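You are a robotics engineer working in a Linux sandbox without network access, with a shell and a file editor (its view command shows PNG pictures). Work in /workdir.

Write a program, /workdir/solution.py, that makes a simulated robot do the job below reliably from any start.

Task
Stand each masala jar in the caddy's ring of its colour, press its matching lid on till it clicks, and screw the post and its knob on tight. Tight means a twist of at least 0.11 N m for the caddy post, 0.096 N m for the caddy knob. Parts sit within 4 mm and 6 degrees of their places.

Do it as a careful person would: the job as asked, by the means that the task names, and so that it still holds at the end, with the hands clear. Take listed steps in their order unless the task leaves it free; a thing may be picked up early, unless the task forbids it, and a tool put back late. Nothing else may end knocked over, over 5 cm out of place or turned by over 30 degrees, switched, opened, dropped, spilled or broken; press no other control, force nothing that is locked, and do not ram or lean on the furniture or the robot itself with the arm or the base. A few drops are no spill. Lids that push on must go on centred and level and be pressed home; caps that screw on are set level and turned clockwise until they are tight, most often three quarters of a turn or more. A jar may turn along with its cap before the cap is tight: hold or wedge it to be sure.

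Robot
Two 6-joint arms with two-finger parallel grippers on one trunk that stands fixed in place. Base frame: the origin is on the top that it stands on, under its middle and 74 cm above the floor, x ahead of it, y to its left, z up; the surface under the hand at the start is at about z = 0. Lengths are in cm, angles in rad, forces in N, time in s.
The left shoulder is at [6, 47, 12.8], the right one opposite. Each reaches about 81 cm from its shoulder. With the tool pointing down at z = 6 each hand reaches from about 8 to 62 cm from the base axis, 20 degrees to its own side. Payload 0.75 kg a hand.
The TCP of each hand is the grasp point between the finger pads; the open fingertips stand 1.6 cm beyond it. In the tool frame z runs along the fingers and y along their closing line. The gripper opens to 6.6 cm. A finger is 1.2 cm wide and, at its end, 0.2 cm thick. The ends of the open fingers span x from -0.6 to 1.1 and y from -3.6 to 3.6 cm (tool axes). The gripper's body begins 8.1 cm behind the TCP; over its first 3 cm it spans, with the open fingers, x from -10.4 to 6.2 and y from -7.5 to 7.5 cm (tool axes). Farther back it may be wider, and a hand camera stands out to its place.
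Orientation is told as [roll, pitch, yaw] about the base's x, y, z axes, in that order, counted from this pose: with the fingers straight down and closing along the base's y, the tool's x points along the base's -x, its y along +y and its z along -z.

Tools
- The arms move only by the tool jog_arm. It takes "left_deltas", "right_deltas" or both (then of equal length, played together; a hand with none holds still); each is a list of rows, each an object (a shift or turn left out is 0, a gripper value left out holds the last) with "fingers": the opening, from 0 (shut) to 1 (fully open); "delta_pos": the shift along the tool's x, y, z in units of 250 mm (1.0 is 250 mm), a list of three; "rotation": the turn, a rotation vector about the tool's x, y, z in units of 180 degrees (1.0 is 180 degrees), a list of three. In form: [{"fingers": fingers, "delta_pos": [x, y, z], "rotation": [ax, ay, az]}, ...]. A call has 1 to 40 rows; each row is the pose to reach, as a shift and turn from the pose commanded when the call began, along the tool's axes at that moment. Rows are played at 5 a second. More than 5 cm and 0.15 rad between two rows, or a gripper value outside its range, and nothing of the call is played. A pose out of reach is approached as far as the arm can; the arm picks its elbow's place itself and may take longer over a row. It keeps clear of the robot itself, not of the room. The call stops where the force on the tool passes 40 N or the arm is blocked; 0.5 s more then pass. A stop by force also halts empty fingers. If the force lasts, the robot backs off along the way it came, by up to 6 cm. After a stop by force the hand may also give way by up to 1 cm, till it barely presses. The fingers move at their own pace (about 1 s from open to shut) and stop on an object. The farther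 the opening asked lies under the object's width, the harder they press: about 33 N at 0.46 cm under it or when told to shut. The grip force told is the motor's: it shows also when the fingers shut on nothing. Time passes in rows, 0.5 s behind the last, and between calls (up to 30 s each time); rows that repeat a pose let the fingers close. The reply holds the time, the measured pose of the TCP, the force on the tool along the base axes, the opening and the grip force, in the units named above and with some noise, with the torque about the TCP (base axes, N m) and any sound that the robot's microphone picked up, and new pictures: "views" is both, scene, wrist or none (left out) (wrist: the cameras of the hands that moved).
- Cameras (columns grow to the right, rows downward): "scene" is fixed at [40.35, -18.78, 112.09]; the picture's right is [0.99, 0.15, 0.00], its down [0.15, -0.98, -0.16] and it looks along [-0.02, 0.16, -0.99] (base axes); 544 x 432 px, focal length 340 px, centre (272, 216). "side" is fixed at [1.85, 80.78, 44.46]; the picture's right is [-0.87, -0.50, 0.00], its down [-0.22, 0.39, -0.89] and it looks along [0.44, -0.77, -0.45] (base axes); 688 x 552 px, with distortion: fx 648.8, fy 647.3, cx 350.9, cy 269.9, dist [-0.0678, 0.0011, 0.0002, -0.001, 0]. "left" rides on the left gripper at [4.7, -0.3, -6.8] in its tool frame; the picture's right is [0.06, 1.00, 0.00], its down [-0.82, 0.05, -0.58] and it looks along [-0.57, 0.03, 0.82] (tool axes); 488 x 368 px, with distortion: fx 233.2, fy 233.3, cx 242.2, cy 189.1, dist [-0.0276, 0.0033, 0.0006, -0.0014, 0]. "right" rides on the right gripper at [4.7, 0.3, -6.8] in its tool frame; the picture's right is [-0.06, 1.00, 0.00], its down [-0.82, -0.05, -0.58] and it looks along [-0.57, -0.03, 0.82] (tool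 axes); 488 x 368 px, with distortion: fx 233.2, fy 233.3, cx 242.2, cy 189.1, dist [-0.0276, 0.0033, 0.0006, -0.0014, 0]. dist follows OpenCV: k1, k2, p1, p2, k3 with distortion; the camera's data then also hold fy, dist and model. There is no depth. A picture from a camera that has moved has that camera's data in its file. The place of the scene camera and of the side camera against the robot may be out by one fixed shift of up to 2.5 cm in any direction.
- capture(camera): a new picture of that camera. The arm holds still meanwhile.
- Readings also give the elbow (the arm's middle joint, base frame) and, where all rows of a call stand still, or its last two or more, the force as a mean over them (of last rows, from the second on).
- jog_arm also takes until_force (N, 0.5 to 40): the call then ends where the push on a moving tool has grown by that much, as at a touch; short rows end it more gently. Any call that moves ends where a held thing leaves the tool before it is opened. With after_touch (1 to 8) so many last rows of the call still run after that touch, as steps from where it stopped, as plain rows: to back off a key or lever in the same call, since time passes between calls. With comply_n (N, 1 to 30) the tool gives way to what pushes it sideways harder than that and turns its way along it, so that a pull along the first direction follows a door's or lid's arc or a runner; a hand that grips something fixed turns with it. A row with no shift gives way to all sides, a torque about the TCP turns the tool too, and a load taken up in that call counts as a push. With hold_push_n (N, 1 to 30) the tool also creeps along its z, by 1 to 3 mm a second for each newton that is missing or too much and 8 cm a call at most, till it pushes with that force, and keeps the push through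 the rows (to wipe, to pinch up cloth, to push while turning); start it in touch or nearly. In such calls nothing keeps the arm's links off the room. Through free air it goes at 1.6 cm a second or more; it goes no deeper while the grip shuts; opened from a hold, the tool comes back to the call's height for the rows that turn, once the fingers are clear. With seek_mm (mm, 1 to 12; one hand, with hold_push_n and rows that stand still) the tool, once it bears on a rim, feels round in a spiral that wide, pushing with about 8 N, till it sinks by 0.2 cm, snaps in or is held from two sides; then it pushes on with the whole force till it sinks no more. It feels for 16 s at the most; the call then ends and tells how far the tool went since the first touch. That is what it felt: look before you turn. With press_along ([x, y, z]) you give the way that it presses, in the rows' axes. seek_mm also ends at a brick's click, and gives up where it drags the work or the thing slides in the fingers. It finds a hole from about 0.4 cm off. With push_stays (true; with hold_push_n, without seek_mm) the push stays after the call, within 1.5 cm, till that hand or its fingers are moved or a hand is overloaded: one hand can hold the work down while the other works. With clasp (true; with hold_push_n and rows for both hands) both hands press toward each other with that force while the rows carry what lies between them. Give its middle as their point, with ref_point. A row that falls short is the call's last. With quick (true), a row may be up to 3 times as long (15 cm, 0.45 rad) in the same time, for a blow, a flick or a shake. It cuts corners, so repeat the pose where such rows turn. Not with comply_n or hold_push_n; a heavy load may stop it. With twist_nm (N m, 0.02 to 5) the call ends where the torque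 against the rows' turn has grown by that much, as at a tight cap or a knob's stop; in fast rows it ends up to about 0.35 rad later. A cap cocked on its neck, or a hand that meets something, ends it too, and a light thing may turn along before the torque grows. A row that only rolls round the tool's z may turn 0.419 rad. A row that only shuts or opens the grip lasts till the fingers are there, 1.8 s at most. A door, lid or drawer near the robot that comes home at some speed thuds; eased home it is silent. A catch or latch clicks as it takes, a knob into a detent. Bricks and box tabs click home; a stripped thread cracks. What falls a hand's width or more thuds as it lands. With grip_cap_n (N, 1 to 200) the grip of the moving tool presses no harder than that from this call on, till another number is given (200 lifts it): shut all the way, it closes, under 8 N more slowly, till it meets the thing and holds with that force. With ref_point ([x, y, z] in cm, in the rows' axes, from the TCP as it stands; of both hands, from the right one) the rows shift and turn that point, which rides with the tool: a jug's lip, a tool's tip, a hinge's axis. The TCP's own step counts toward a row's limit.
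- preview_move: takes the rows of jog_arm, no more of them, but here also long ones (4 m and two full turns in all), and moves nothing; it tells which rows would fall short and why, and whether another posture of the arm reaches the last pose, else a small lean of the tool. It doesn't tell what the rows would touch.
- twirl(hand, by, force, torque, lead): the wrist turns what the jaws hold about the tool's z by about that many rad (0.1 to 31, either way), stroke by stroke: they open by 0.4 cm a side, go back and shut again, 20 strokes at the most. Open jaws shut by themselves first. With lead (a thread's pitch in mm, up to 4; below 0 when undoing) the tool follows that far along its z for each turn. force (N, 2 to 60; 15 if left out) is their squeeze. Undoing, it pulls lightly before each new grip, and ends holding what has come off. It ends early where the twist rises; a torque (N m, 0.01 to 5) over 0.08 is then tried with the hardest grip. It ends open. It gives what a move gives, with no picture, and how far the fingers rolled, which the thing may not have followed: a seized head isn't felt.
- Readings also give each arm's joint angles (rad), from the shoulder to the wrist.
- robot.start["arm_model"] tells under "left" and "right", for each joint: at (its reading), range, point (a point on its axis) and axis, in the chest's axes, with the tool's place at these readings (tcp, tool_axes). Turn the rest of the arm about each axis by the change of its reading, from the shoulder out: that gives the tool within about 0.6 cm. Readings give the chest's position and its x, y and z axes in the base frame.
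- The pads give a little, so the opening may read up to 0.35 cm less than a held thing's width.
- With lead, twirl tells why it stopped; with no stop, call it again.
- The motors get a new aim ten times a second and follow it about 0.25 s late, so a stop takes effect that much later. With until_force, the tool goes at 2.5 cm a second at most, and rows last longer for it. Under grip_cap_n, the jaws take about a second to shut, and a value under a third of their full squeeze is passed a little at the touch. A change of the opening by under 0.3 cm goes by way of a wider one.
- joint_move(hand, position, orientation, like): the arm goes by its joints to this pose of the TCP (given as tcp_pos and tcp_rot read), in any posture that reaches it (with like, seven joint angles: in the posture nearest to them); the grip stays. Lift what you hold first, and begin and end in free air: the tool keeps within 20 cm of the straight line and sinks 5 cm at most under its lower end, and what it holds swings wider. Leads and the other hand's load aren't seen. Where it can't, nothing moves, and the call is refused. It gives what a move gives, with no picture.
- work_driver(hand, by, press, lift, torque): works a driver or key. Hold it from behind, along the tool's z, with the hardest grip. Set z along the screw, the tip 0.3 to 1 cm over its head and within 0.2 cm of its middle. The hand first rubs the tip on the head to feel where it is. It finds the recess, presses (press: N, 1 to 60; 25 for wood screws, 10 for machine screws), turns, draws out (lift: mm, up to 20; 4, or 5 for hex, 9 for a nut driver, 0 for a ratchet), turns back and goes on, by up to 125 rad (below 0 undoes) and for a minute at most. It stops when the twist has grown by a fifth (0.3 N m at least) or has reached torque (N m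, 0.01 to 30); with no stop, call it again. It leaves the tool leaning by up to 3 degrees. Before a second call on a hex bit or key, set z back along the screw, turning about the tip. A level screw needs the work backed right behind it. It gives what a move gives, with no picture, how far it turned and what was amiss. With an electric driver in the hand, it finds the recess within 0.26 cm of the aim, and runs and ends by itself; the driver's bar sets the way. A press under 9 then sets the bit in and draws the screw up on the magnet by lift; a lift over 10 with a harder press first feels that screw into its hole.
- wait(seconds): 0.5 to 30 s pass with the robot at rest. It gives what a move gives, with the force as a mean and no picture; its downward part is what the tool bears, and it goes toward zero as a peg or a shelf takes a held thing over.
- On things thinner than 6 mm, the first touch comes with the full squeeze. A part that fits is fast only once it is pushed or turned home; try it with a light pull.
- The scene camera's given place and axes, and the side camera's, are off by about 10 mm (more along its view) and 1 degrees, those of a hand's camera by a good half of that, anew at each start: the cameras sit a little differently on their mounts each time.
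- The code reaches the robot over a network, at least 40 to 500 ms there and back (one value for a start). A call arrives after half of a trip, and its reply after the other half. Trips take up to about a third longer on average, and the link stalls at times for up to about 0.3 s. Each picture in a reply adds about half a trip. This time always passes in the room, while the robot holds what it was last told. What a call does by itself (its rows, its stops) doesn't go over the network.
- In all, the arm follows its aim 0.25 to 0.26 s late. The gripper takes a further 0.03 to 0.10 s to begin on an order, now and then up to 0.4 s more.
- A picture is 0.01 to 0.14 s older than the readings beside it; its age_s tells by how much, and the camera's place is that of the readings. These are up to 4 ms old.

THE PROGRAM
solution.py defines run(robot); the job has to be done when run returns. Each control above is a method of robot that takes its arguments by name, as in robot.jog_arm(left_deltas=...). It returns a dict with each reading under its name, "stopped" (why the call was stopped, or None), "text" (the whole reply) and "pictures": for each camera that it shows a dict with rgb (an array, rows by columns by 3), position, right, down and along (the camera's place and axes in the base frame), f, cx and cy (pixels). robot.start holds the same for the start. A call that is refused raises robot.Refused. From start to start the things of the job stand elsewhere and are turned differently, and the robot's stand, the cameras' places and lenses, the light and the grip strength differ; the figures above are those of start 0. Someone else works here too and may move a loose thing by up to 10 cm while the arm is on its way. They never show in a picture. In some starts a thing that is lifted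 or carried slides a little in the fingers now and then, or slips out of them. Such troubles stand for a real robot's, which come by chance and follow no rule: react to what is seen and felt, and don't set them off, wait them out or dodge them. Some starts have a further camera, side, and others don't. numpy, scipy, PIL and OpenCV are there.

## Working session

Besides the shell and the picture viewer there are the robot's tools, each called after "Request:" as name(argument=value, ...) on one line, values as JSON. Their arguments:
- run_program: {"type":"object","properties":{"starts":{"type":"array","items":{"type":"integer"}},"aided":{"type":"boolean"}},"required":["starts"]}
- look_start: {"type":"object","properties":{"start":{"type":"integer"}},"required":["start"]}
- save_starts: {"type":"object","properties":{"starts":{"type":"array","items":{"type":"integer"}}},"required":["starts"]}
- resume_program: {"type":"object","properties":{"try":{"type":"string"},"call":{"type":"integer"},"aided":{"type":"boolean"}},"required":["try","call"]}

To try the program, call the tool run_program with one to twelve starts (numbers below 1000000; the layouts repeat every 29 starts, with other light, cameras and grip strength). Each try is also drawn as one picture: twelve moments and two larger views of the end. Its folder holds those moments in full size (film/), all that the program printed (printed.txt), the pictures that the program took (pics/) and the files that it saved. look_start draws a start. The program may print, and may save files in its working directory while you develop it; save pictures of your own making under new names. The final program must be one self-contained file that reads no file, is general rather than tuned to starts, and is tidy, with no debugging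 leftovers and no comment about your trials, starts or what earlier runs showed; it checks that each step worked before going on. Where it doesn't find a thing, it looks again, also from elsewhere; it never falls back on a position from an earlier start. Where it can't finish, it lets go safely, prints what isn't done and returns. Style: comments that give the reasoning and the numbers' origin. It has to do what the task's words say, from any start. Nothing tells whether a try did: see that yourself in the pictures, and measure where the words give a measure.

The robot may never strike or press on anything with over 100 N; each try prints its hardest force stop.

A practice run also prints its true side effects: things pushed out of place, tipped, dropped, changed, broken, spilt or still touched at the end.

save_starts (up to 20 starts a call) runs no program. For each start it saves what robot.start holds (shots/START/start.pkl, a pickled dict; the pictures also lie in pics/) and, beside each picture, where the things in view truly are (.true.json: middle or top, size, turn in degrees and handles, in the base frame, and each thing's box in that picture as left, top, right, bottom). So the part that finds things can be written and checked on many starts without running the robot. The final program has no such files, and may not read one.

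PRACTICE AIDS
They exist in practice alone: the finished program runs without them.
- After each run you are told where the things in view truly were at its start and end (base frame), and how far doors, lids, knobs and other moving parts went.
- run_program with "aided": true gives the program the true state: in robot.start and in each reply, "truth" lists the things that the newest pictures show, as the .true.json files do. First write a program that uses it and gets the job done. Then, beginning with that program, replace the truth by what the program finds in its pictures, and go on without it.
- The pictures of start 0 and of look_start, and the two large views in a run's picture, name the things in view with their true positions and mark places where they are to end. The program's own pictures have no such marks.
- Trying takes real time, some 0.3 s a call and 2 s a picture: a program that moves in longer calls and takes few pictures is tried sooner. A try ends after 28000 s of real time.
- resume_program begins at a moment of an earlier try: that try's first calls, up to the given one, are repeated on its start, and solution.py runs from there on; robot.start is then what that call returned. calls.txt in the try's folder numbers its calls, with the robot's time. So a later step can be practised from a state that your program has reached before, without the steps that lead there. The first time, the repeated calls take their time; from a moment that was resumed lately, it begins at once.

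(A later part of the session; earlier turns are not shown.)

```bash
cd /workdir; cat src/a_head.py src/d_arm.py
```

```text
"""Assemble the spice caddy: eight jars, their lids, then the post and its knob.

The arms' readings are off by up to 6 degrees, so each arm first calibrates itself and its camera
on the caddy.  Every part is then measured from close by before it is gripped, again in the
fingers, and once more where it was put.  Lengths are in cm, angles in rad, forces in N.
"""
import contextlib
import copy
import functools
import itertools
import re

import cv2
import numpy as np
from scipy.optimize import least_squares, linear_sum_assignment
from scipy.spatial.transform import Rotation

UP = np.array([0.0, 0.0, 1.0])
LEVEL = np.eye(3)


class Trouble(Exception):
    """A step did not work; the message says what was seen or felt."""


# ---------------------------------------------------------------- geometry and kinematics

def turn(vector):
    """Rotation matrix (or matrices) of a rotation vector."""
    return Rotation.from_rotvec(vector).as_matrix()


def turn_vector(matrix):
    return Rotation.from_matrix(matrix).as_rotvec()


def about_y(angle):
    c, s = np.cos(angle), np.sin(angle)
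    return np.array([[c, 0, s], [0, 1, 0], [-s, 0, c]])


def about_z(angle):
    c, s = np.cos(angle), np.sin(angle)
    return np.array([[c, -s, 0], [s, c, 0], [0, 0, 1]])


def heading(angle):
    return np.array([np.cos(angle), np.sin(angle), 0.0])


def bearing(vector):
    return np.arctan2(vector[1], vector[0])


def wrap(angle):
    return (angle + np.pi) % (2 * np.pi) - np.pi


def apart(a, b):
    """Horizontal distance."""
    return np.hypot(a[..., 0] - b[..., 0], a[..., 1] - b[..., 1])


def tilt(axes):
    """Angle between a thing's own z axis and the vertical."""
    return np.arccos(np.clip(axes[2, 2], -1, 1))


def unit(vectors):
    return vectors / (np.linalg.norm(vectors, axis=-1, keepdims=True) + 1e-12)


def tipped(up):
    """The axes of a round thing that was tipped till its own z axis points along `up`."""
    return turn(unit(np.cross(UP, up)) * np.arccos(np.clip(up[2], -1, 1)))


FINGERS_DOWN = np.diag([-1.0, 1.0, -1.0])


def tool_axes(yaw, lean=0.0):
    """Fingers down, then leant by `lean` so that they point toward the heading `yaw`."""
    return about_z(yaw) @ about_y(-lean) @ FINGERS_DOWN


# Links of robot.start["arm_model"]; the upper arm is cranked forward by CRANK.
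SHOULDER = {"left": np.array([6.0, 47.0, 12.8]), "right": np.array([6.0, -47.0, 12.8])}
UPPER_ARM, FOREARM, HAND, CRANK = 30.59, 30.0, 19.97, 0.1958
JOINT_LOW = np.array([-3.054, -1.815, CRANK + 0.04, -3.054, -1.83, -3.054])   # the elbow stays bent
JOINT_HIGH = np.array([3.054, 1.222, 3.107, 3.054, 2.199, 3.054])


def forward(side, q):
    """TCP position and tool axes at the joint angles q."""
    axes = about_z(q[0])
    elbow = SHOULDER[side] + axes @ about_y(q[1] + CRANK)[:, 2] * UPPER_ARM
    axes = axes @ about_y(q[1] + q[2])
    wrist = elbow + axes[:, 2] * FOREARM
    axes = axes @ about_z(q[3]) @ about_y(q[4]) @ about_z(q[5])
    return wrist + axes[:, 2] * HAND, axes


def inverse(side, tcp, axes):
    """Joint angles, elbow up.  Beyond reach the elbow comes out straight."""
    wrist = tcp - axes[:, 2] * HAND - SHOULDER[side]
    bend = np.arccos(np.clip((wrist @ wrist - UPPER_ARM ** 2 - FOREARM ** 2)
                             / (2 * UPPER_ARM * FOREARM), -1, 1))
    rise = (np.arctan2(np.hypot(wrist[0], wrist[1]), wrist[2])
            - np.arctan2(FOREARM * np.sin(bend), UPPER_ARM + FOREARM * np.cos(bend)))
    rest = (about_z(bearing(wrist)) @ about_y(rise + bend)).T @ axes
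    return np.array([bearing(wrist), rise - CRANK, bend + CRANK, np.arctan2(rest[1, 2], rest[0, 2]),
                     np.arccos(np.clip(rest[2, 2], -1, 1)), np.arctan2(rest[2, 1], -rest[2, 0])])


# ---------------------------------------------------------------- one arm and its camera

OPEN = 6.6   # the gripper's full opening
EASY_REACH, FULL_REACH = 60.15, 60.48   # shoulder to wrist with the elbow still bent by 0.25 and 0.12 rad


class Arm:
    """An arm, driven in true poses: its readings corrected by the calibrated joint offsets."""

    def __init__(self, robot, side):
        self.robot, self.side, self.shoulder = robot, side, SHOULDER[side]
        self.offsets = np.zeros(6)
        self.reply = robot.start
        self.aim = tcp, axes = self.reading()   # the pose last commanded, in the readings' terms
        self.adrift = False                     # whether that is in doubt
        self.picture = robot.start["pictures"][side]
        first = View(self.picture)
        self.given_mount = self.mount = (axes.T @ (first.eye - tcp), axes.T @ first.axes)
        self.parked = False
        self.lean = None    # the lean of its trip, until that has ended well
        self.white = None   # what white looks like to its camera
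        self.load = None    # the part in its fingers,
        self.foot = self.load_axes = None   # and that part's foot and axes in the tool frame
        self.clicked = False   # whether a click was heard since it took that part
        self.caddy = None   # place and axes of the caddy as this arm measures them

    def reading(self):
        return (np.array(self.reply[self.side + "_tcp_pos"]),
                Rotation.from_euler("xyz", self.reply[self.side + "_tcp_rot"]).as_matrix() @ FINGERS_DOWN)

    def to_true(self, tcp, axes):
        return forward(self.side, inverse(self.side, tcp, axes) + self.offsets)

    def to_read(self, tcp, axes):
        """The pose to command, kept inside the joints' ranges: a row that fell short would leave
        the robot's commanded pose, from which all rows count, unknown."""
        joints = inverse(self.side, *self.within_reach(tcp, axes, FULL_REACH)) - self.offsets
        return forward(self.side, np.clip(joints, JOINT_LOW + 0.04, JOINT_HIGH - 0.04))

    @property
    def pose(self):
        return self.to_true(*self.reading())

    @property
    def opening(self):
        return self.reply[self.side + "_width"]

    @property
    def holds(self):
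        return self.load is not None and self.opening > 0.3

    @property
    def push(self):
        """How hard the hand presses down, within about 3 N of friction."""
        return self.reply[self.side + "_force"][2]

    @property
    def twist(self):
        """How hard the hand has last turned clockwise, less the 0.035 N m of its roll joint's friction."""
        return -np.dot(self.reply[self.side + "_ft_torque"], self.reading()[1][:, 2]) - 0.035

    def load_points(self):
        """The rim of the held part's foot in the tool frame, as balls without radius.  A long
        part gets room to slide down."""
        if not self.load:
            return np.zeros((0, 4))
        shape = self.load.shape
        rim = circles(min(shape.pinch + 2.5 - shape.height, 0) * UP[None], shape.radius, 8)[0]
        return np.c_[self.foot + rim @ self.load_axes.T, np.zeros(8)]

    def mount_view(self, view):
        """Give a view of this arm's camera the place that the calibration says it had."""
        view.tcp, view.tool = forward(self.side, view.joints + self.offsets)
        view.eye, view.axes = view.tcp + view.tool @ self.mount[0], view.tool @ self.mount[1]

    def view(self):
        """The hand camera's picture in the last reply."""
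        self.picture = self.reply["pictures"][self.side]
        view = View(self.picture)
        view.joints = inverse(self.side, *self.reading())
        self.mount_view(view)
        view.mask_fingers(view.tcp, view.tool, self.opening)
        return view

    def own_view(self):
        """The last picture with its camera given in the tool frame, and the fingers as they are now."""
        view = View(self.picture)
        view.eye, view.axes = self.mount
        view.mask_fingers(np.zeros(3), LEVEL, self.opening)
        return view

    def match_fingers(self, views):
        """Edges of the open fingers in the mean of some views, where the room blurs away."""
        view = View({**self.picture, "rgb": np.mean([v.rgb for v in views], 0).astype(np.uint8)})
        view.eye, view.axes = self.given_mount
        points, tangents = finger_outline(self.opening)
        inward = view.normals(points, tangents)[1]
        light = cv2.GaussianBlur(np.minimum(view.lab[..., 0], 30), (0, 0), 1.5)

        def darker_inside(shifts):
            at = view.project(points + shifts[:, None])
            return sum((sample(light, at - gap * inward) - sample(light, at + gap * inward)).mean(1)
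                       for gap in (2, 5, 10, 18))

        shift, _ = climb(darker_inside, [0.8, 0.8, 0.8], rounds=9, tries=1500)
        return view, fit_outline([view], lambda eye: (points, tangents), shift, LEVEL,
                                 [1, 1, 1, 0.02, 0.02, 0.02])

    def adjust(self, views, matches, fingers=None):
        """Fit the joint offsets, the camera's mount and the caddy's pose to all edges at once."""
        place, axes = self.caddy
        # What to expect: offsets mostly in the wrist, the mount within 0.6 cm and 0.6 degrees.
        slack = np.r_[np.radians([0.5, 1, 1, 3, 3, 3]), [0.5] * 3, [0.01] * 3, 3, 3, 0.1, 0.2]

        def misses(x):
            self.offsets = x[:6]
            self.mount = (self.given_mount[0] + x[6:9], turn(x[9:12]) @ self.given_mount[1])
            self.caddy = (place * [1, 1, 0] + x[12:15], about_z(x[15]) @ axes)
            parts = []
            for view, (points, edge, normals) in zip(views, matches):
                self.mount_view(view)
                parts.append(((view.project(self.caddy[0] + points @ self.caddy[1].T) - edge) * normals).sum(1))
            if fingers:
                view, (points, edge, normals) = fingers[0], fingers[1].matches[0]
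                view.eye, view.axes = self.mount
                parts.append(3 * ((view.project(points) - edge) * normals).sum(1))
            return np.concatenate(parts + [2 * x / slack])

        best = least_squares(misses, np.zeros(16), x_scale=slack).x
        return np.sqrt(np.mean(misses(best)[:-16] ** 2))

    def steps(self, path, step):
        """One pose for each row along a path, within the rows' limits of shift and turn."""
        last, last_axes = self.aim
        poses = []
        for tcp, axes in path:
            way, swing = np.linalg.norm(tcp - last), turn_vector(last_axes.T @ axes)
            count = int(max(way / step, np.linalg.norm(swing) / 0.148)) + 1
            poses += [(last + share * (tcp - last), last_axes @ turn(share * swing))
                      for share in np.arange(1, count + 1) / count]
            last, last_axes = tcp, axes
        return poses

    def move(self, *path, fingers=None, step=4.9, rest=0, look=False, **options):
        """Go through true poses, then stand still for `rest` rows; the view there if `look`.

        A stop that the caller has not asked for is trouble.
        """
        poses = self.steps([self.to_read(*pose) for pose in path] or [self.aim], step)
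        poses += poses[-1:] * max(rest, 2 * look)   # a picture needs the arm at rest
        grip = {} if fingers is None else {"fingers": float(np.clip(fingers / OPEN, 0, 1))}
        for first in range(0, len(poses), 40):
            (start, start_axes), batch = self.aim, poses[first:first + 40]
            rows = [{"delta_pos": (start_axes.T @ (tcp - start) / 25).tolist(),
                     "rotation": (turn_vector(start_axes.T @ axes) / np.pi).tolist(), **grip}
                    for tcp, axes in batch]
            if look and first + 40 >= len(poses):
                options["views"] = "wrist"
            try:
                self.reply = self.robot.jog_arm(**{self.side + "_deltas": rows}, **options)
            except self.robot.Refused as refusal:
                raise Trouble(f"the {self.side} arm refused a move: {refusal}") from refusal
            self.clicked |= bool(re.search("heard.*(snap|click)", self.reply["text"]))
            short = np.linalg.norm(self.reading()[0] - batch[-1][0]) > 5
            self.aim = self.reading() if self.reply["stopped"] or short else batch[-1]
            self.adrift |= bool(self.reply["stopped"]) or short or "out of reach" in self.reply["text"]
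            if short and not self.reply["stopped"]:
                raise Trouble(f"the {self.side} arm fell short of its aim")
            if self.reply["stopped"] and "twist_nm" not in options:
                raise Trouble(f"the {self.side} arm stopped: {self.reply['stopped']}")
        return self.view() if look else None

    def anchor(self):
        """Rows count from the pose last commanded, which after a stop is known only roughly, and
        0.05 rad there are 2 cm across the table.  A joint move, in free air, sets it outright."""
        tcp, axes = self.aim
        with contextlib.suppress(self.robot.Refused):   # it is tried again before the next travel
            self.reply = self.robot.joint_move(
                hand=self.side, position=tcp.tolist(), like=self.reply[self.side + "_joint angles"],
                orientation=Rotation.from_matrix(axes @ FINGERS_DOWN).as_euler("xyz").tolist())
            self.adrift = False

    def arc(self, first, last):
        """Poses from one to another by the joints' straight way, but no higher than a straight line."""
        ends = [inverse(self.side, *first), inverse(self.side, *last)]

        def pose(share):
            tcp, axes = forward(self.side, ends[0] + share * (ends[1] - ends[0]))
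            tcp[2] = min(tcp[2], first[0][2] + share * (last[0][2] - first[0][2]))
            return tcp, axes

        shares = np.linspace(0, 1, 11)
        poses = [pose(share) for share in shares]
        rows = np.cumsum([0] + [max(np.linalg.norm(b[0] - a[0]) / 4.4,
                                    np.linalg.norm(turn_vector(a[1].T @ b[1])) / 0.135, 1e-6)
                                for a, b in zip(poses, poses[1:])])
        return [pose(share) for share in np.interp(np.linspace(0, rows[-1], int(rows[-1]) + 2), rows, shares)[1:]]

    def swing(self, tcp, axes, **options):
        """Go to a pose along an arc; for moves above everything on the table."""
        return self.move(*self.arc(self.to_true(*self.aim), (tcp, axes)), **options)

    def at(self, point):
        """Where a point of the tool frame is now."""
        tcp, axes = self.pose
        return tcp + axes @ point

    def steer(self, point, goal, axes, **options):
        """The soft joints rest some millimetres off their aim: add what `point` of the tool frame
        is missing to `goal`, and what the tool is missing to `axes`.  Up to 3 mm too low are left
        alone, as friction that changes sides would make the arm hunt."""
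        aim, aim_axes = self.to_true(*self.aim)
        miss, swing = goal - self.at(point), turn_vector(axes @ self.pose[1].T)
        if np.linalg.norm(swing) > 0.015:   # less than that is lost in the wrist's friction
            axes = turn(0.8 * swing) @ aim_axes
        else:
            axes = aim_axes
        miss = [0.9 * miss[0], 0.9 * miss[1], miss[2] - np.clip(miss[2], 0, 0.3)]
        return self.move((aim + aim_axes @ point + miss - axes @ point, axes), step=2, **options)

    def centre(self, point, goal, axes, within, tries=4):
        """Steer sideways only, till the point is over the goal; returns how far off it stays."""
        height = self.at(point)[2]
        for _ in range(tries):
            if apart(self.at(point), goal) > within:
                self.steer(point, np.r_[goal[:2], max(height, self.at(point)[2])], axes)
        return apart(self.at(point), goal)

    def roll(self, point, axes, angle, sink=0.0, **options):
        """Turn the tool clockwise about the vertical through a point of its frame; returns the
        angle that it got.  What the aim is set off from `axes`, to make up for sag, stays put."""
        aim, aim_axes = self.to_true(*self.aim)
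        pivot, sag, roll = aim + aim_axes @ point, aim_axes @ axes.T, inverse(self.side, *self.reading())[5]

        def pose(share):
            turned = sag @ about_z(-share * angle) @ axes
            return pivot - share * sink * UP - turned @ point, turned

        self.move(*map(pose, np.linspace(0, 1, int(abs(angle) / 0.145) + 2)[1:]), **options)
        share = 1.0
        if self.reply["stopped"]:   # a stop makes the measured pose the aim, so the sag is made up anew
            share = (inverse(self.side, *self.reading())[5] - roll) / angle
            self.move(pose(share))
        return share * angle

    def stretch(self, tcp, axes, reach=EASY_REACH):
        """How far a pose lies beyond reach (below 0: within it), measured outward."""
        wrist = tcp - axes[:, 2] * HAND - self.shoulder
        return np.hypot(wrist[0], wrist[1]) - np.sqrt(max(reach ** 2 - wrist[2] ** 2, 0))

    def within_reach(self, tcp, axes, reach=EASY_REACH):
        """The pose, drawn toward the shoulder as far as it has to be."""
        outward = heading(bearing(tcp - axes[:, 2] * HAND - self.shoulder))
        return tcp - max(self.stretch(tcp, axes, reach), 0) * outward, axes

    def rise(self, by):
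        """Poses that take the fingers straight up, so that their pads hook under nothing.  Where
        the arm is too short for that, the tool leans."""
        tcp, axes = self.pose[0], self.to_true(*self.aim)[1]
        hinge = np.cross(heading(bearing(tcp - self.shoulder)), UP)
        return [(top, turn(hinge * max(self.stretch(top, axes), 0) / HAND) @ axes)
                for top in (tcp + by / 2 * UP, tcp + by * UP)]

    def calibrate(self, place, axes):
        """Look at the empty caddy with the wrist turned and leant several ways, and adjust."""
        self.caddy, self.offsets, self.mount = (place, axes), np.zeros(6), self.given_mount
        yaw, distance = bearing(place - self.shoulder), apart(place, self.shoulder)
        views, matches = [], []
        # Distance short of the caddy, shift to the left, height, turn and lean of the tool.
        for back, aside, height, twist, lean in [(9, -4, 17.5, 1, 0), (10, 0, 18, 0, 0), (9, 4, 17.5, -1, 0),
                                                 (16, 0, 17, 0, 0.5), (20, 0, 27, 0, 0.2)]:
            tcp = (self.shoulder * [1, 1, 0] + np.clip(distance - back, 36, 51) * heading(yaw)
                   + aside * heading(yaw + np.pi / 2) + height * UP)
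            view = self.swing(tcp, tool_axes(yaw + twist, lean), look=True)
            fit = match_rings(view, *self.caddy)
            if fit.support > 0.6 and fit.count > 120:
                views.append(view)
                matches.append(fit.matches[0])
                self.adjust(views, matches)
        if len(views) < 4:
            raise Trouble(f"the {self.side} camera did not find the caddy's rings")
        fingers = self.match_fingers(views)
        error = self.adjust(views, matches, fingers)
        if fingers[1].support < 0.7 or error > 0.8:
            raise Trouble(f"the {self.side} arm's calibration does not fit its pictures")
        white_ring = circles((RINGS[COLOURS.index("white")] + RING_TOP * UP)[None], 2.0, 24)[0]
        self.white = np.median(seen_colours(views, self.caddy[0] + white_ring @ self.caddy[1].T), 0)
```

```bash
cd /workdir; cat src/f_bench.py src/c_shape.py
```

```text
# ---------------------------------------------------------------- the bench, and room to move

TRAY_RIM = 1.8   # the height of the two trays that flank the caddy


class Part:
    """One of the 18 parts: where its foot was last seen, and its seat in the caddy's frame."""

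    def __init__(self, shape, colour=None):
        self.shape, self.colour = shape, colour
        self.name = f"{colour} {shape.name}" if colour else shape.name
        self.place, self.axes = None, LEVEL
        self.seat = None    # measured once it is mounted
        self.fast = False   # clicked on or caught by its thread: it must not be lifted any more
        self.lost = False   # it fell, or was not where it had been seen
        self.blanks = []    # places where a close look did not find it
        self.trips = self.troubles = 0

    @property
    def pinch(self):
        return self.place + self.shape.pinch * self.axes[:, 2]

    @property
    def stands(self):
        """Whether it stands upright on the table or a tray."""
        return self.place[2] < 0.9 and tilt(self.axes) < 0.1

    def is_like(self, misses):
        """Whether a thing with these colour misses can be this part."""
        return not self.colour or misses[COLOURS.index(self.colour)] < misses.min() + 0.15

    def blanks_at(self, place):
        return sum(apart(blank, place) < 2 for blank in self.blanks)

    def miss(self, place):
        """Note that it was not at a place where it had been seen."""
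        self.blanks.append(place)
        self.lost = not self.fast

    def cylinders(self):
        """Upright cylinders that cover it: x, y, top, radius."""
        return [(*(self.place + z * self.axes[:, 2] + r * np.sin(tilt(self.axes)) * UP), r) for r, z in self.shape.tiers]


def hand_points(opening):
    """Corners of the fingers and of the gripper's body in the tool frame, each with a radius."""
    points = []
    for mirror in (-1, 1):
        # A finger widens and thickens from its tip up: x from, x to, thickness, z.
        for x0, x1, thickness, z in [(-0.3, 0.8, 0.14, 1.62), (-0.6, 1.1, 0.75, 0.3), (-1.1, 1.35, 1.35, -1),
                                     (-2, 2, 2.4, -3.3), (-2.7, 2.7, 3, -5.5)]:
            points += [(x, mirror * (opening / 2 + thickness), z, 0) for x in (x0, x1)]
        # The rail, the camera on the +x side and the block on the -x side.
        points += [(x, mirror * y, z, 0.7) for x, y, z in [
            (3, 7.5, -8.1), (-3, 7.5, -8.1), (0, 7.5, -11), (3, 4, -8.1), (-3, 4, -8.1), (3, 1, -8.1),
            (6.2, 1.2, -6.2), (-7, 2.5, -10), (-10.4, 2.5, -9.5), (-12, 2.5, -14)]]
    return np.array(points + [(0, 0, -HAND, 5)])


class Bench:
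    """What stands round the arms."""

    def __init__(self, middle):
        self.caddy = self.middle = middle   # the caddy starts midway between the table's ends
        self.wall = middle[0] + 34          # as near as it can be, till it is measured
        self.parts = ([Part(shape, colour) for shape in (JAR, LID) for colour in COLOURS]
                      + [Part(POST), Part(KNOB)])

    def part(self, shape, colour=None):
        return next(part for part in self.parts if part.shape is shape and part.colour == colour)

    def base(self, part):
        """The part that this one is mounted on; None for those that stand on the caddy itself."""
        below = {LID: JAR, KNOB: POST}.get(part.shape)
        return below and self.part(below, part.colour)

    def furniture_room(self, points):
        """Distance to the walls at the table's right and back edges, and to the instruction card,
        which leans back by 35 degrees."""
        x, y, z = np.moveaxis(points - [self.wall, self.middle[1], 0], -1, 0)
        card = np.maximum.reduce([np.abs(y) - 22, 0.82 * (-21 - x) + 0.57 * z, z - 25])
        return np.minimum.reduce([62.5 + y, -x, card])

    def is_table(self, place):
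        """Whether a loose part could stand there."""
        return (self.furniture_room(place) > 0 and place[1] < self.middle[1] + 63 and apart(place, self.caddy) > PLATE.radius + 1
                and apart(place, UP) > 6 and all(apart(place, s) > 11 for s in SHOULDER.values()))

    def could_rest(self, shape, places, ups):
        """Whether a part could rest at these places with its axis along `ups`, within 6 mm: on
        the table, a tray or the caddy, and neither in them nor in the card, whose pictures mislead."""
        lowest, off = places[..., 2] + shape.extent(ups[..., 2])[0], apart(places, self.caddy) - PLATE.radius
        return ((lowest > PLATE.height * (off < -1) - 0.6) & ((lowest < 1.2) | (off < shape.radius))
                & (self.furniture_room(places + shape.height / 2 * ups) > 0))

    def room(self, points, radii, skip, doubt=0.0):
        """Least distance of balls (along the last axis) from everything but the part `skip`.

        Round things count as upright cylinders, loose ones `doubt` wider than they are.
        """
        # x, y, top and radius of the robot's mast and the caddy,
        posts = [(0, 0, 200, 2.5), (0, 0, 6, 5.5), (*self.caddy[:2], RING_TOP, PLATE.radius + doubt)]
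        # and the arms' feet and shoulders, with the margin that the robot itself keeps from them.
        posts += [(*s[:2], top, r) for s in SHOULDER.values() for top, r in [(3, 11), (19, 8.8)]]
        posts = np.array(posts + [(*top, r + doubt) for part in self.parts
                                  if part is not skip and part.place is not None for *top, r in part.cylinders()])
        gaps = np.maximum(apart(points[..., None, :], posts) - posts[:, 3], points[..., 2:] - posts[:, 2])
        return (np.minimum(gaps.min(-1), self.furniture_room(points)) - radii).min(-1)

    def elbow_room(self, arm, poses):
        """For each pose, the room round the elbow, whose housing stands out 7.3 cm.  It swings
        back toward the wall when the hand comes near its shoulder."""
        joints = [inverse(arm.side, *pose) for pose in poses]
        return self.furniture_room(np.array(
            [arm.shoulder + about_z(q[0]) @ about_y(q[1] + CRANK)[:, 2] * UPPER_ARM for q in joints])) - 7.3

    def arm_room(self, arm, poses, opening, skip, doubt=0.0, load=np.zeros((0, 4))):
        """For each pose, the room round the hand, what it carries and the elbow.  With any doubt,
        the rim of a tray may be anywhere."""
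        balls = np.vstack([hand_points(opening), load])
        points = np.array([tcp + balls[:, :3] @ axes.T for tcp, axes in poses])
        below = (points[..., 2] - balls[:, 3]).min(1) - TRAY_RIM * (doubt > 0)
        return np.minimum.reduce([below, self.room(points, balls[:, 3], skip, doubt), self.elbow_room(arm, poses)])

    def free_spot(self, part):
        """Where both arms reach and a part can wait: the bare strip in front of the caddy."""
        spots = np.mgrid[11:26, -22:23, 0:1].reshape(3, -1).T
        spots = spots[(spots[:, 0] < 18) | (np.abs(spots[:, 1]) <= 10)] + self.middle * [0, 1, 0]   # clear of the trays
        room = self.room(spots[:, None] + UP, part.shape.radius, part)
        farther = np.max([apart(spots, shoulder) for shoulder in SHOULDER.values()], 0)
        return spots[np.argmax(np.minimum(room, 4) + 0.15 * np.minimum(room, 9) - 0.15 * farther)]


# ---------------------------------------------------------------- how to hold a part

# The last three serve to stand up a part that lies on its side.
LEANS = np.array([-0.45, -0.3, -0.15, 0, 0.06, 0.12, 0.18, 0.25, 0.35, 0.45, 0.55, 0.7, 0.85, 1.0])


def pinch_point(shape):
    """The tool frame's point that goes to a part's axis: the middle of the pads' tips, or the
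    wrist's own axis for a part that is to be screwed."""
    return np.array([0.0 if shape in (POST, KNOB) else 0.25, 0, 1.2])


def grip_pose(shape, place, axes, stance=LEVEL):
    """The pose in which a tool with these axes holds a part; stance is the part's own axes."""
    return place + shape.pinch * stance[:, 2] - axes @ pinch_point(shape), axes


def headroom(shape, stance):
    """How far above their grip the fingertips are 1 cm clear of the part."""
    return shape.extent(stance[2, 2])[1] - shape.pinch * stance[2, 2] + 1.4


def look_pose(shape, place, axes, stance=LEVEL):
    """From where a part is measured before it is gripped: just above it, and 6 cm back."""
    return grip_pose(shape, place + headroom(shape, stance) * UP - 6 * axes[:, 2], axes, stance)


def gape(width):
    """The opening with which the fingers go round a part."""
    return min(1.4 * width + 1.3, OPEN)


def grips(bench, arm, part, place, rise, stance=LEVEL):
    """For each of LEANS, the cost of the best yaw to hold the part at a place, and that yaw.

    Against the part, the tool leans about the closing line only, so that both pads meet it at
    one height.  The hand must be able to rise straight up from there by `rise`.
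    """
    span = 140 if tilt(stance) < 0.5 else 180
    yaws = bearing(place - arm.shoulder) + np.radians(np.arange(-span, span + 1, 10))
    costs = np.full((len(LEANS), len(yaws)), np.inf)
    for (i, lean), (j, yaw) in itertools.product(enumerate(LEANS), enumerate(yaws)):
        tcp, axes = grip_pose(part.shape, place, stance @ tool_axes(yaw, lean), stance)
        poses = [(tcp, axes), (tcp + rise * UP, axes)]
        stretch, q = arm.stretch(*poses[1]), np.array([inverse(arm.side, *pose) for pose in poses])
        # Near a straight wrist, two joints would have to spin for a small turn of the tool.
        if stretch < 0 and ((q > JOINT_LOW + 0.12) & (q < JOINT_HIGH - 0.12)).all() and q[:, 4].min() > 0.25:
            room = min(bench.arm_room(arm, poses, gape(part.shape.width), part).min(),
                       bench.arm_room(arm, [look_pose(part.shape, place, axes, stance)], OPEN, part)[0])
            costs[i, j] = (4 * tilt(-axes) ** 2 + 40 * axes[2, 1] ** 2 + 0.12 * q[0, 5] ** 2
                           + 0.15 * max(stretch + 2, 0) ** 2 + 2 * max(1.5 - room, 0) ** 2 + 20 * max(0.4 - room, 0))
    return costs.min(1), yaws[costs.argmin(1)]

# ---------------------------------------------------------------- the parts' shapes

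class Shape:
    """A round part, given by its profile: (radius, height) from the foot up.

    It is pinched `pinch` above its foot, where the shut fingers read `width`.  From very close,
    its outline is to be trusted from the height `sharp` up.
    """

    def __init__(self, name, profile, pinch=None, width=None, creases=(), sharp=-1):
        self.name, self.pinch, self.width, self.creases, self.sharp = name, pinch, width, creases, sharp
        self.r, self.z = np.array(profile, float).T
        self.radius, self.height = self.r.max(), self.z.max()
        self.tiers = [(r, z) for r, z in profile if not ((self.r >= r) & (self.z > z)).any()]
        # Outward normal of the underside, of each band between two circles, and of the top.
        self.normals = unit(np.vstack([[0, -1], np.c_[np.diff(self.z), -np.diff(self.r)], [0, 1]]))

    def blocks(self, eye, points, margin=0.0):
        """Which points the part hides from the eye; all in the part's own frame."""
        rays, span = unit(eye - points), self.radius + self.height / 2
        middle = np.maximum((([0, 0, self.height / 2] - points) * rays).sum(1), span + 0.2)
        walk = points[:, None] + rays[:, None] * (middle[:, None] + np.linspace(-span, span, 60))[..., None]
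        radius = np.interp(walk[..., 2], self.z, self.r + margin, left=0, right=0)
        return (np.hypot(walk[..., 0], walk[..., 1]) < radius).any(1)

    def outline(self, eye, spacing=0.3):
        """Points and tangents of the silhouette and the visible creases, seen from the eye."""
        distance, toward = max(np.hypot(eye[0], eye[1]), 1e-6), bearing(eye)
        points, tangents = [], []
        for i, (r, z) in enumerate(zip(self.r, self.z)):
            angle = np.linspace(0, 2 * np.pi, int(2 * np.pi * r / spacing) + 6, endpoint=False)
            below, above = (n_r * (distance * np.cos(angle - toward) - r) + n_z * (eye[2] - z) > 0
                            for n_r, n_z in self.normals[i:i + 2])
            (r0, z0), (r1, z1) = self.normals[i:i + 2]
            if r0 * z1 > z0 * r1:   # only a convex corner can be seen in silhouette
                angle = angle[below | above if i in self.creases else below != above]
                points.append(np.c_[r * np.cos(angle), r * np.sin(angle), np.full(len(angle), z)])
                tangents.append(np.c_[-np.sin(angle), np.cos(angle), np.zeros(len(angle))])
            grazing = (r - z1 / r1 * (eye[2] - z)) / distance if i + 1 < len(self.r) and r1 > 0.01 else 2
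            if abs(grazing) < 1:
                for angle in toward + np.array([-1, 1]) * np.arccos(grazing):
                    first, last = (self.r[k] * heading(angle) + self.z[k] * UP for k in (i, i + 1))
                    count = int(np.linalg.norm(last - first) / spacing) + 1
                    points.append(first + (np.arange(count)[:, None] + 0.5) / count * (last - first))
                    tangents.append(np.tile(last - first, (count, 1)))
        points, tangents = np.vstack(points), np.vstack(tangents)
        seen = ~self.blocks(eye, points, -0.04)
        return points[seen], tangents[seen]

    def extent(self, cos):
        """Heights over its foot's middle of its lowest and highest point, at tilts with these cosines."""
        along, across = np.multiply.outer(cos, self.z), np.multiply.outer(np.sqrt(np.abs(1 - cos ** 2)), self.r)
        return (along - across).min(-1), (along + across).max(-1)

    def hull(self, place, axes):
        """Points all over the part's surface, in a given pose."""
        return place + np.vstack([circles(z * UP[None], r, 16)[0] for r, z in zip(self.r, self.z)]) @ axes.T

    def sharp_outline(self, eye):
        points, tangents = self.outline(eye)
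        return points[points[:, 2] > self.sharp], tangents[points[:, 2] > self.sharp]


# Profiles fitted to close pictures from several sides.
JAR = Shape("jar", [(2.53, 0), (2.87, 6.2), (2.8, 6.4)], 4.9, 5.43)
LID = Shape("lid", [(3.2, 0), (3.2, 0.52), (2.7, 0.98), (0.72, 1.4), (0.75, 2.0), (0.62, 2.4),
                    (0.33, 2.87), (0.1, 3.0)], 2.0, 1.38)
POST = Shape("post", [(1.55, 0), (1.55, 0.45), (0.88, 0.6), (0.88, 10.32), (0.8, 10.4), (0.29, 10.41),
                      (0.29, 11.38), (0.18, 11.5)], 6.8, 1.66, creases=(4,), sharp=10)   # its shaft mirrors
KNOB = Shape("knob", [(1.22, 0), (1.22, 1.6), (1.82, 1.62), (1.82, 2.95), (1.5, 3.3)], 1.7, 3.62)
# The caddy is a round plate with eight rings and, in its middle, a hub that bears the post's stud.
PLATE = Shape("plate", [(12.5, 0), (12.5, 1.0)])
RING = Shape("ring", [(3.26, 0), (3.26, 1.8)], creases=(1,))
HUB = Shape("hub", [(1.95, 0), (1.62, 0.73), (0.28, 0.75), (0.28, 2.0)], creases=(1,))

# The rings follow each other counter-clockwise in this order.  Hue (degrees) and saturation are
# those that the hand cameras show.
SHADES = {"blue": (224, 0.67), "red": (2, 0.74), "white": (0, 0), "pink": (336, 0.42),
          "green": (120, 0.55), "orange": (26, 0.82), "purple": (268, 0.54), "yellow": (52, 0.77)}
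COLOURS = list(SHADES)
RINGS = 9.09 * np.array([heading(i * np.pi / 4) for i in range(8)])
RING_TOP = PLATE.height + RING.height


def circles(centres, radius, count):
    """Points and tangents of level circles."""
    spokes = np.array([heading(a) for a in np.linspace(0, 2 * np.pi, count, endpoint=False)])
    return ((centres[:, None] + radius * spokes).reshape(-1, 3),
            np.tile(np.cross(UP, spokes), (len(centres), 1)))


RING_OUTLINE = circles(RINGS + RING_TOP * UP, RING.radius, 48)


def colour_maps(view, vivid=1.0):
    """For each colour, how well every pixel and its neighbours match it, from 0 to 1.

    With vivid at 1 the rings stand out from the wood; the jars are paler than that.
    """
    hue, saturation, value = cv2.split(cv2.cvtColor(view.rgb.astype(np.float32), cv2.COLOR_RGB2HSV))
    maps = {}
    for colour, (own_hue, own_saturation) in SHADES.items():
        if colour == "white":
            match = np.clip((0.2 - saturation) / 0.08, 0, 1) * np.clip((value - 80) / 30, 0, 1)
        else:
            match = np.exp(-0.5 * (((hue - own_hue + 180) % 360 - 180) / 10) ** 2) * (value > 30)
            match *= np.clip((saturation - vivid * (0.24 if own_saturation < 0.6 else 0.51)) / 0.16, 0, 1)
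        maps[colour] = cv2.GaussianBlur((match * view.clear).astype(np.float32), (0, 0), 2)
    return maps


def ring_score(view, maps, places, axes, tops=(RING_TOP,) * 8):
    """How well the rings' colours show where each of many poses of the caddy would put them.

    tops are the heights of the rings, or of the jars or lids that fill them.
    """
    total = 0
    for colour, ring, top in zip(COLOURS, RINGS, tops):
        points = circles((ring + top * UP)[None], 2.7, 10)[0]
        world = places[:, None] + points @ np.swapaxes(axes, -1, -2)
        total = total + sample(maps[colour], view.project(world)).mean(1) * (0.3 if colour == "white" else 1)
    return total


def search_caddy(view, near, within, tops=(RING_TOP,) * 8):
    """By its ring colours alone, the caddy's score (up to 7.3), place and axes."""
    maps = colour_maps(view)
    grid = np.mgrid[-within:within + 0.1:1.5, -within:within + 0.1:1.5, 0:1].reshape(3, -1).T + near
    yaws = np.radians(np.arange(0, 360, 9))
    scores = np.array([ring_score(view, maps, grid, about_z(yaw), tops) for yaw in yaws])
    i, j = np.unravel_index(scores.argmax(), scores.shape)
    x, score = climb(lambda x: ring_score(view, maps, grid[j] + x * [1, 1, 0], turn((yaws[i] + x[:, 2:]) * UP), tops),
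                     [0.8, 0.8, 0.08], rounds=4)
    return score, grid[j] + x * [1, 1, 0], about_z(yaws[i] + x[2])


def match_rings(view, place, axes):
    """The empty caddy's pose, free in all six ways, in the picture of an uncalibrated camera."""
    maps = colour_maps(view)
    x, _ = climb(lambda x: ring_score(view, maps, place + x[:, :3], turn(x[:, 3:]) @ axes),
                 [2, 2, 1, 0.05, 0.05, 0.1])
    return fit_outline([view], lambda eye: RING_OUTLINE, place + x[:3], turn(x[3:]) @ axes,
                       [2, 2, 2, 0.1, 0.1, 0.1], (10, 8, 8, 6, 6, 4, 4, 3, 2, 2))
```

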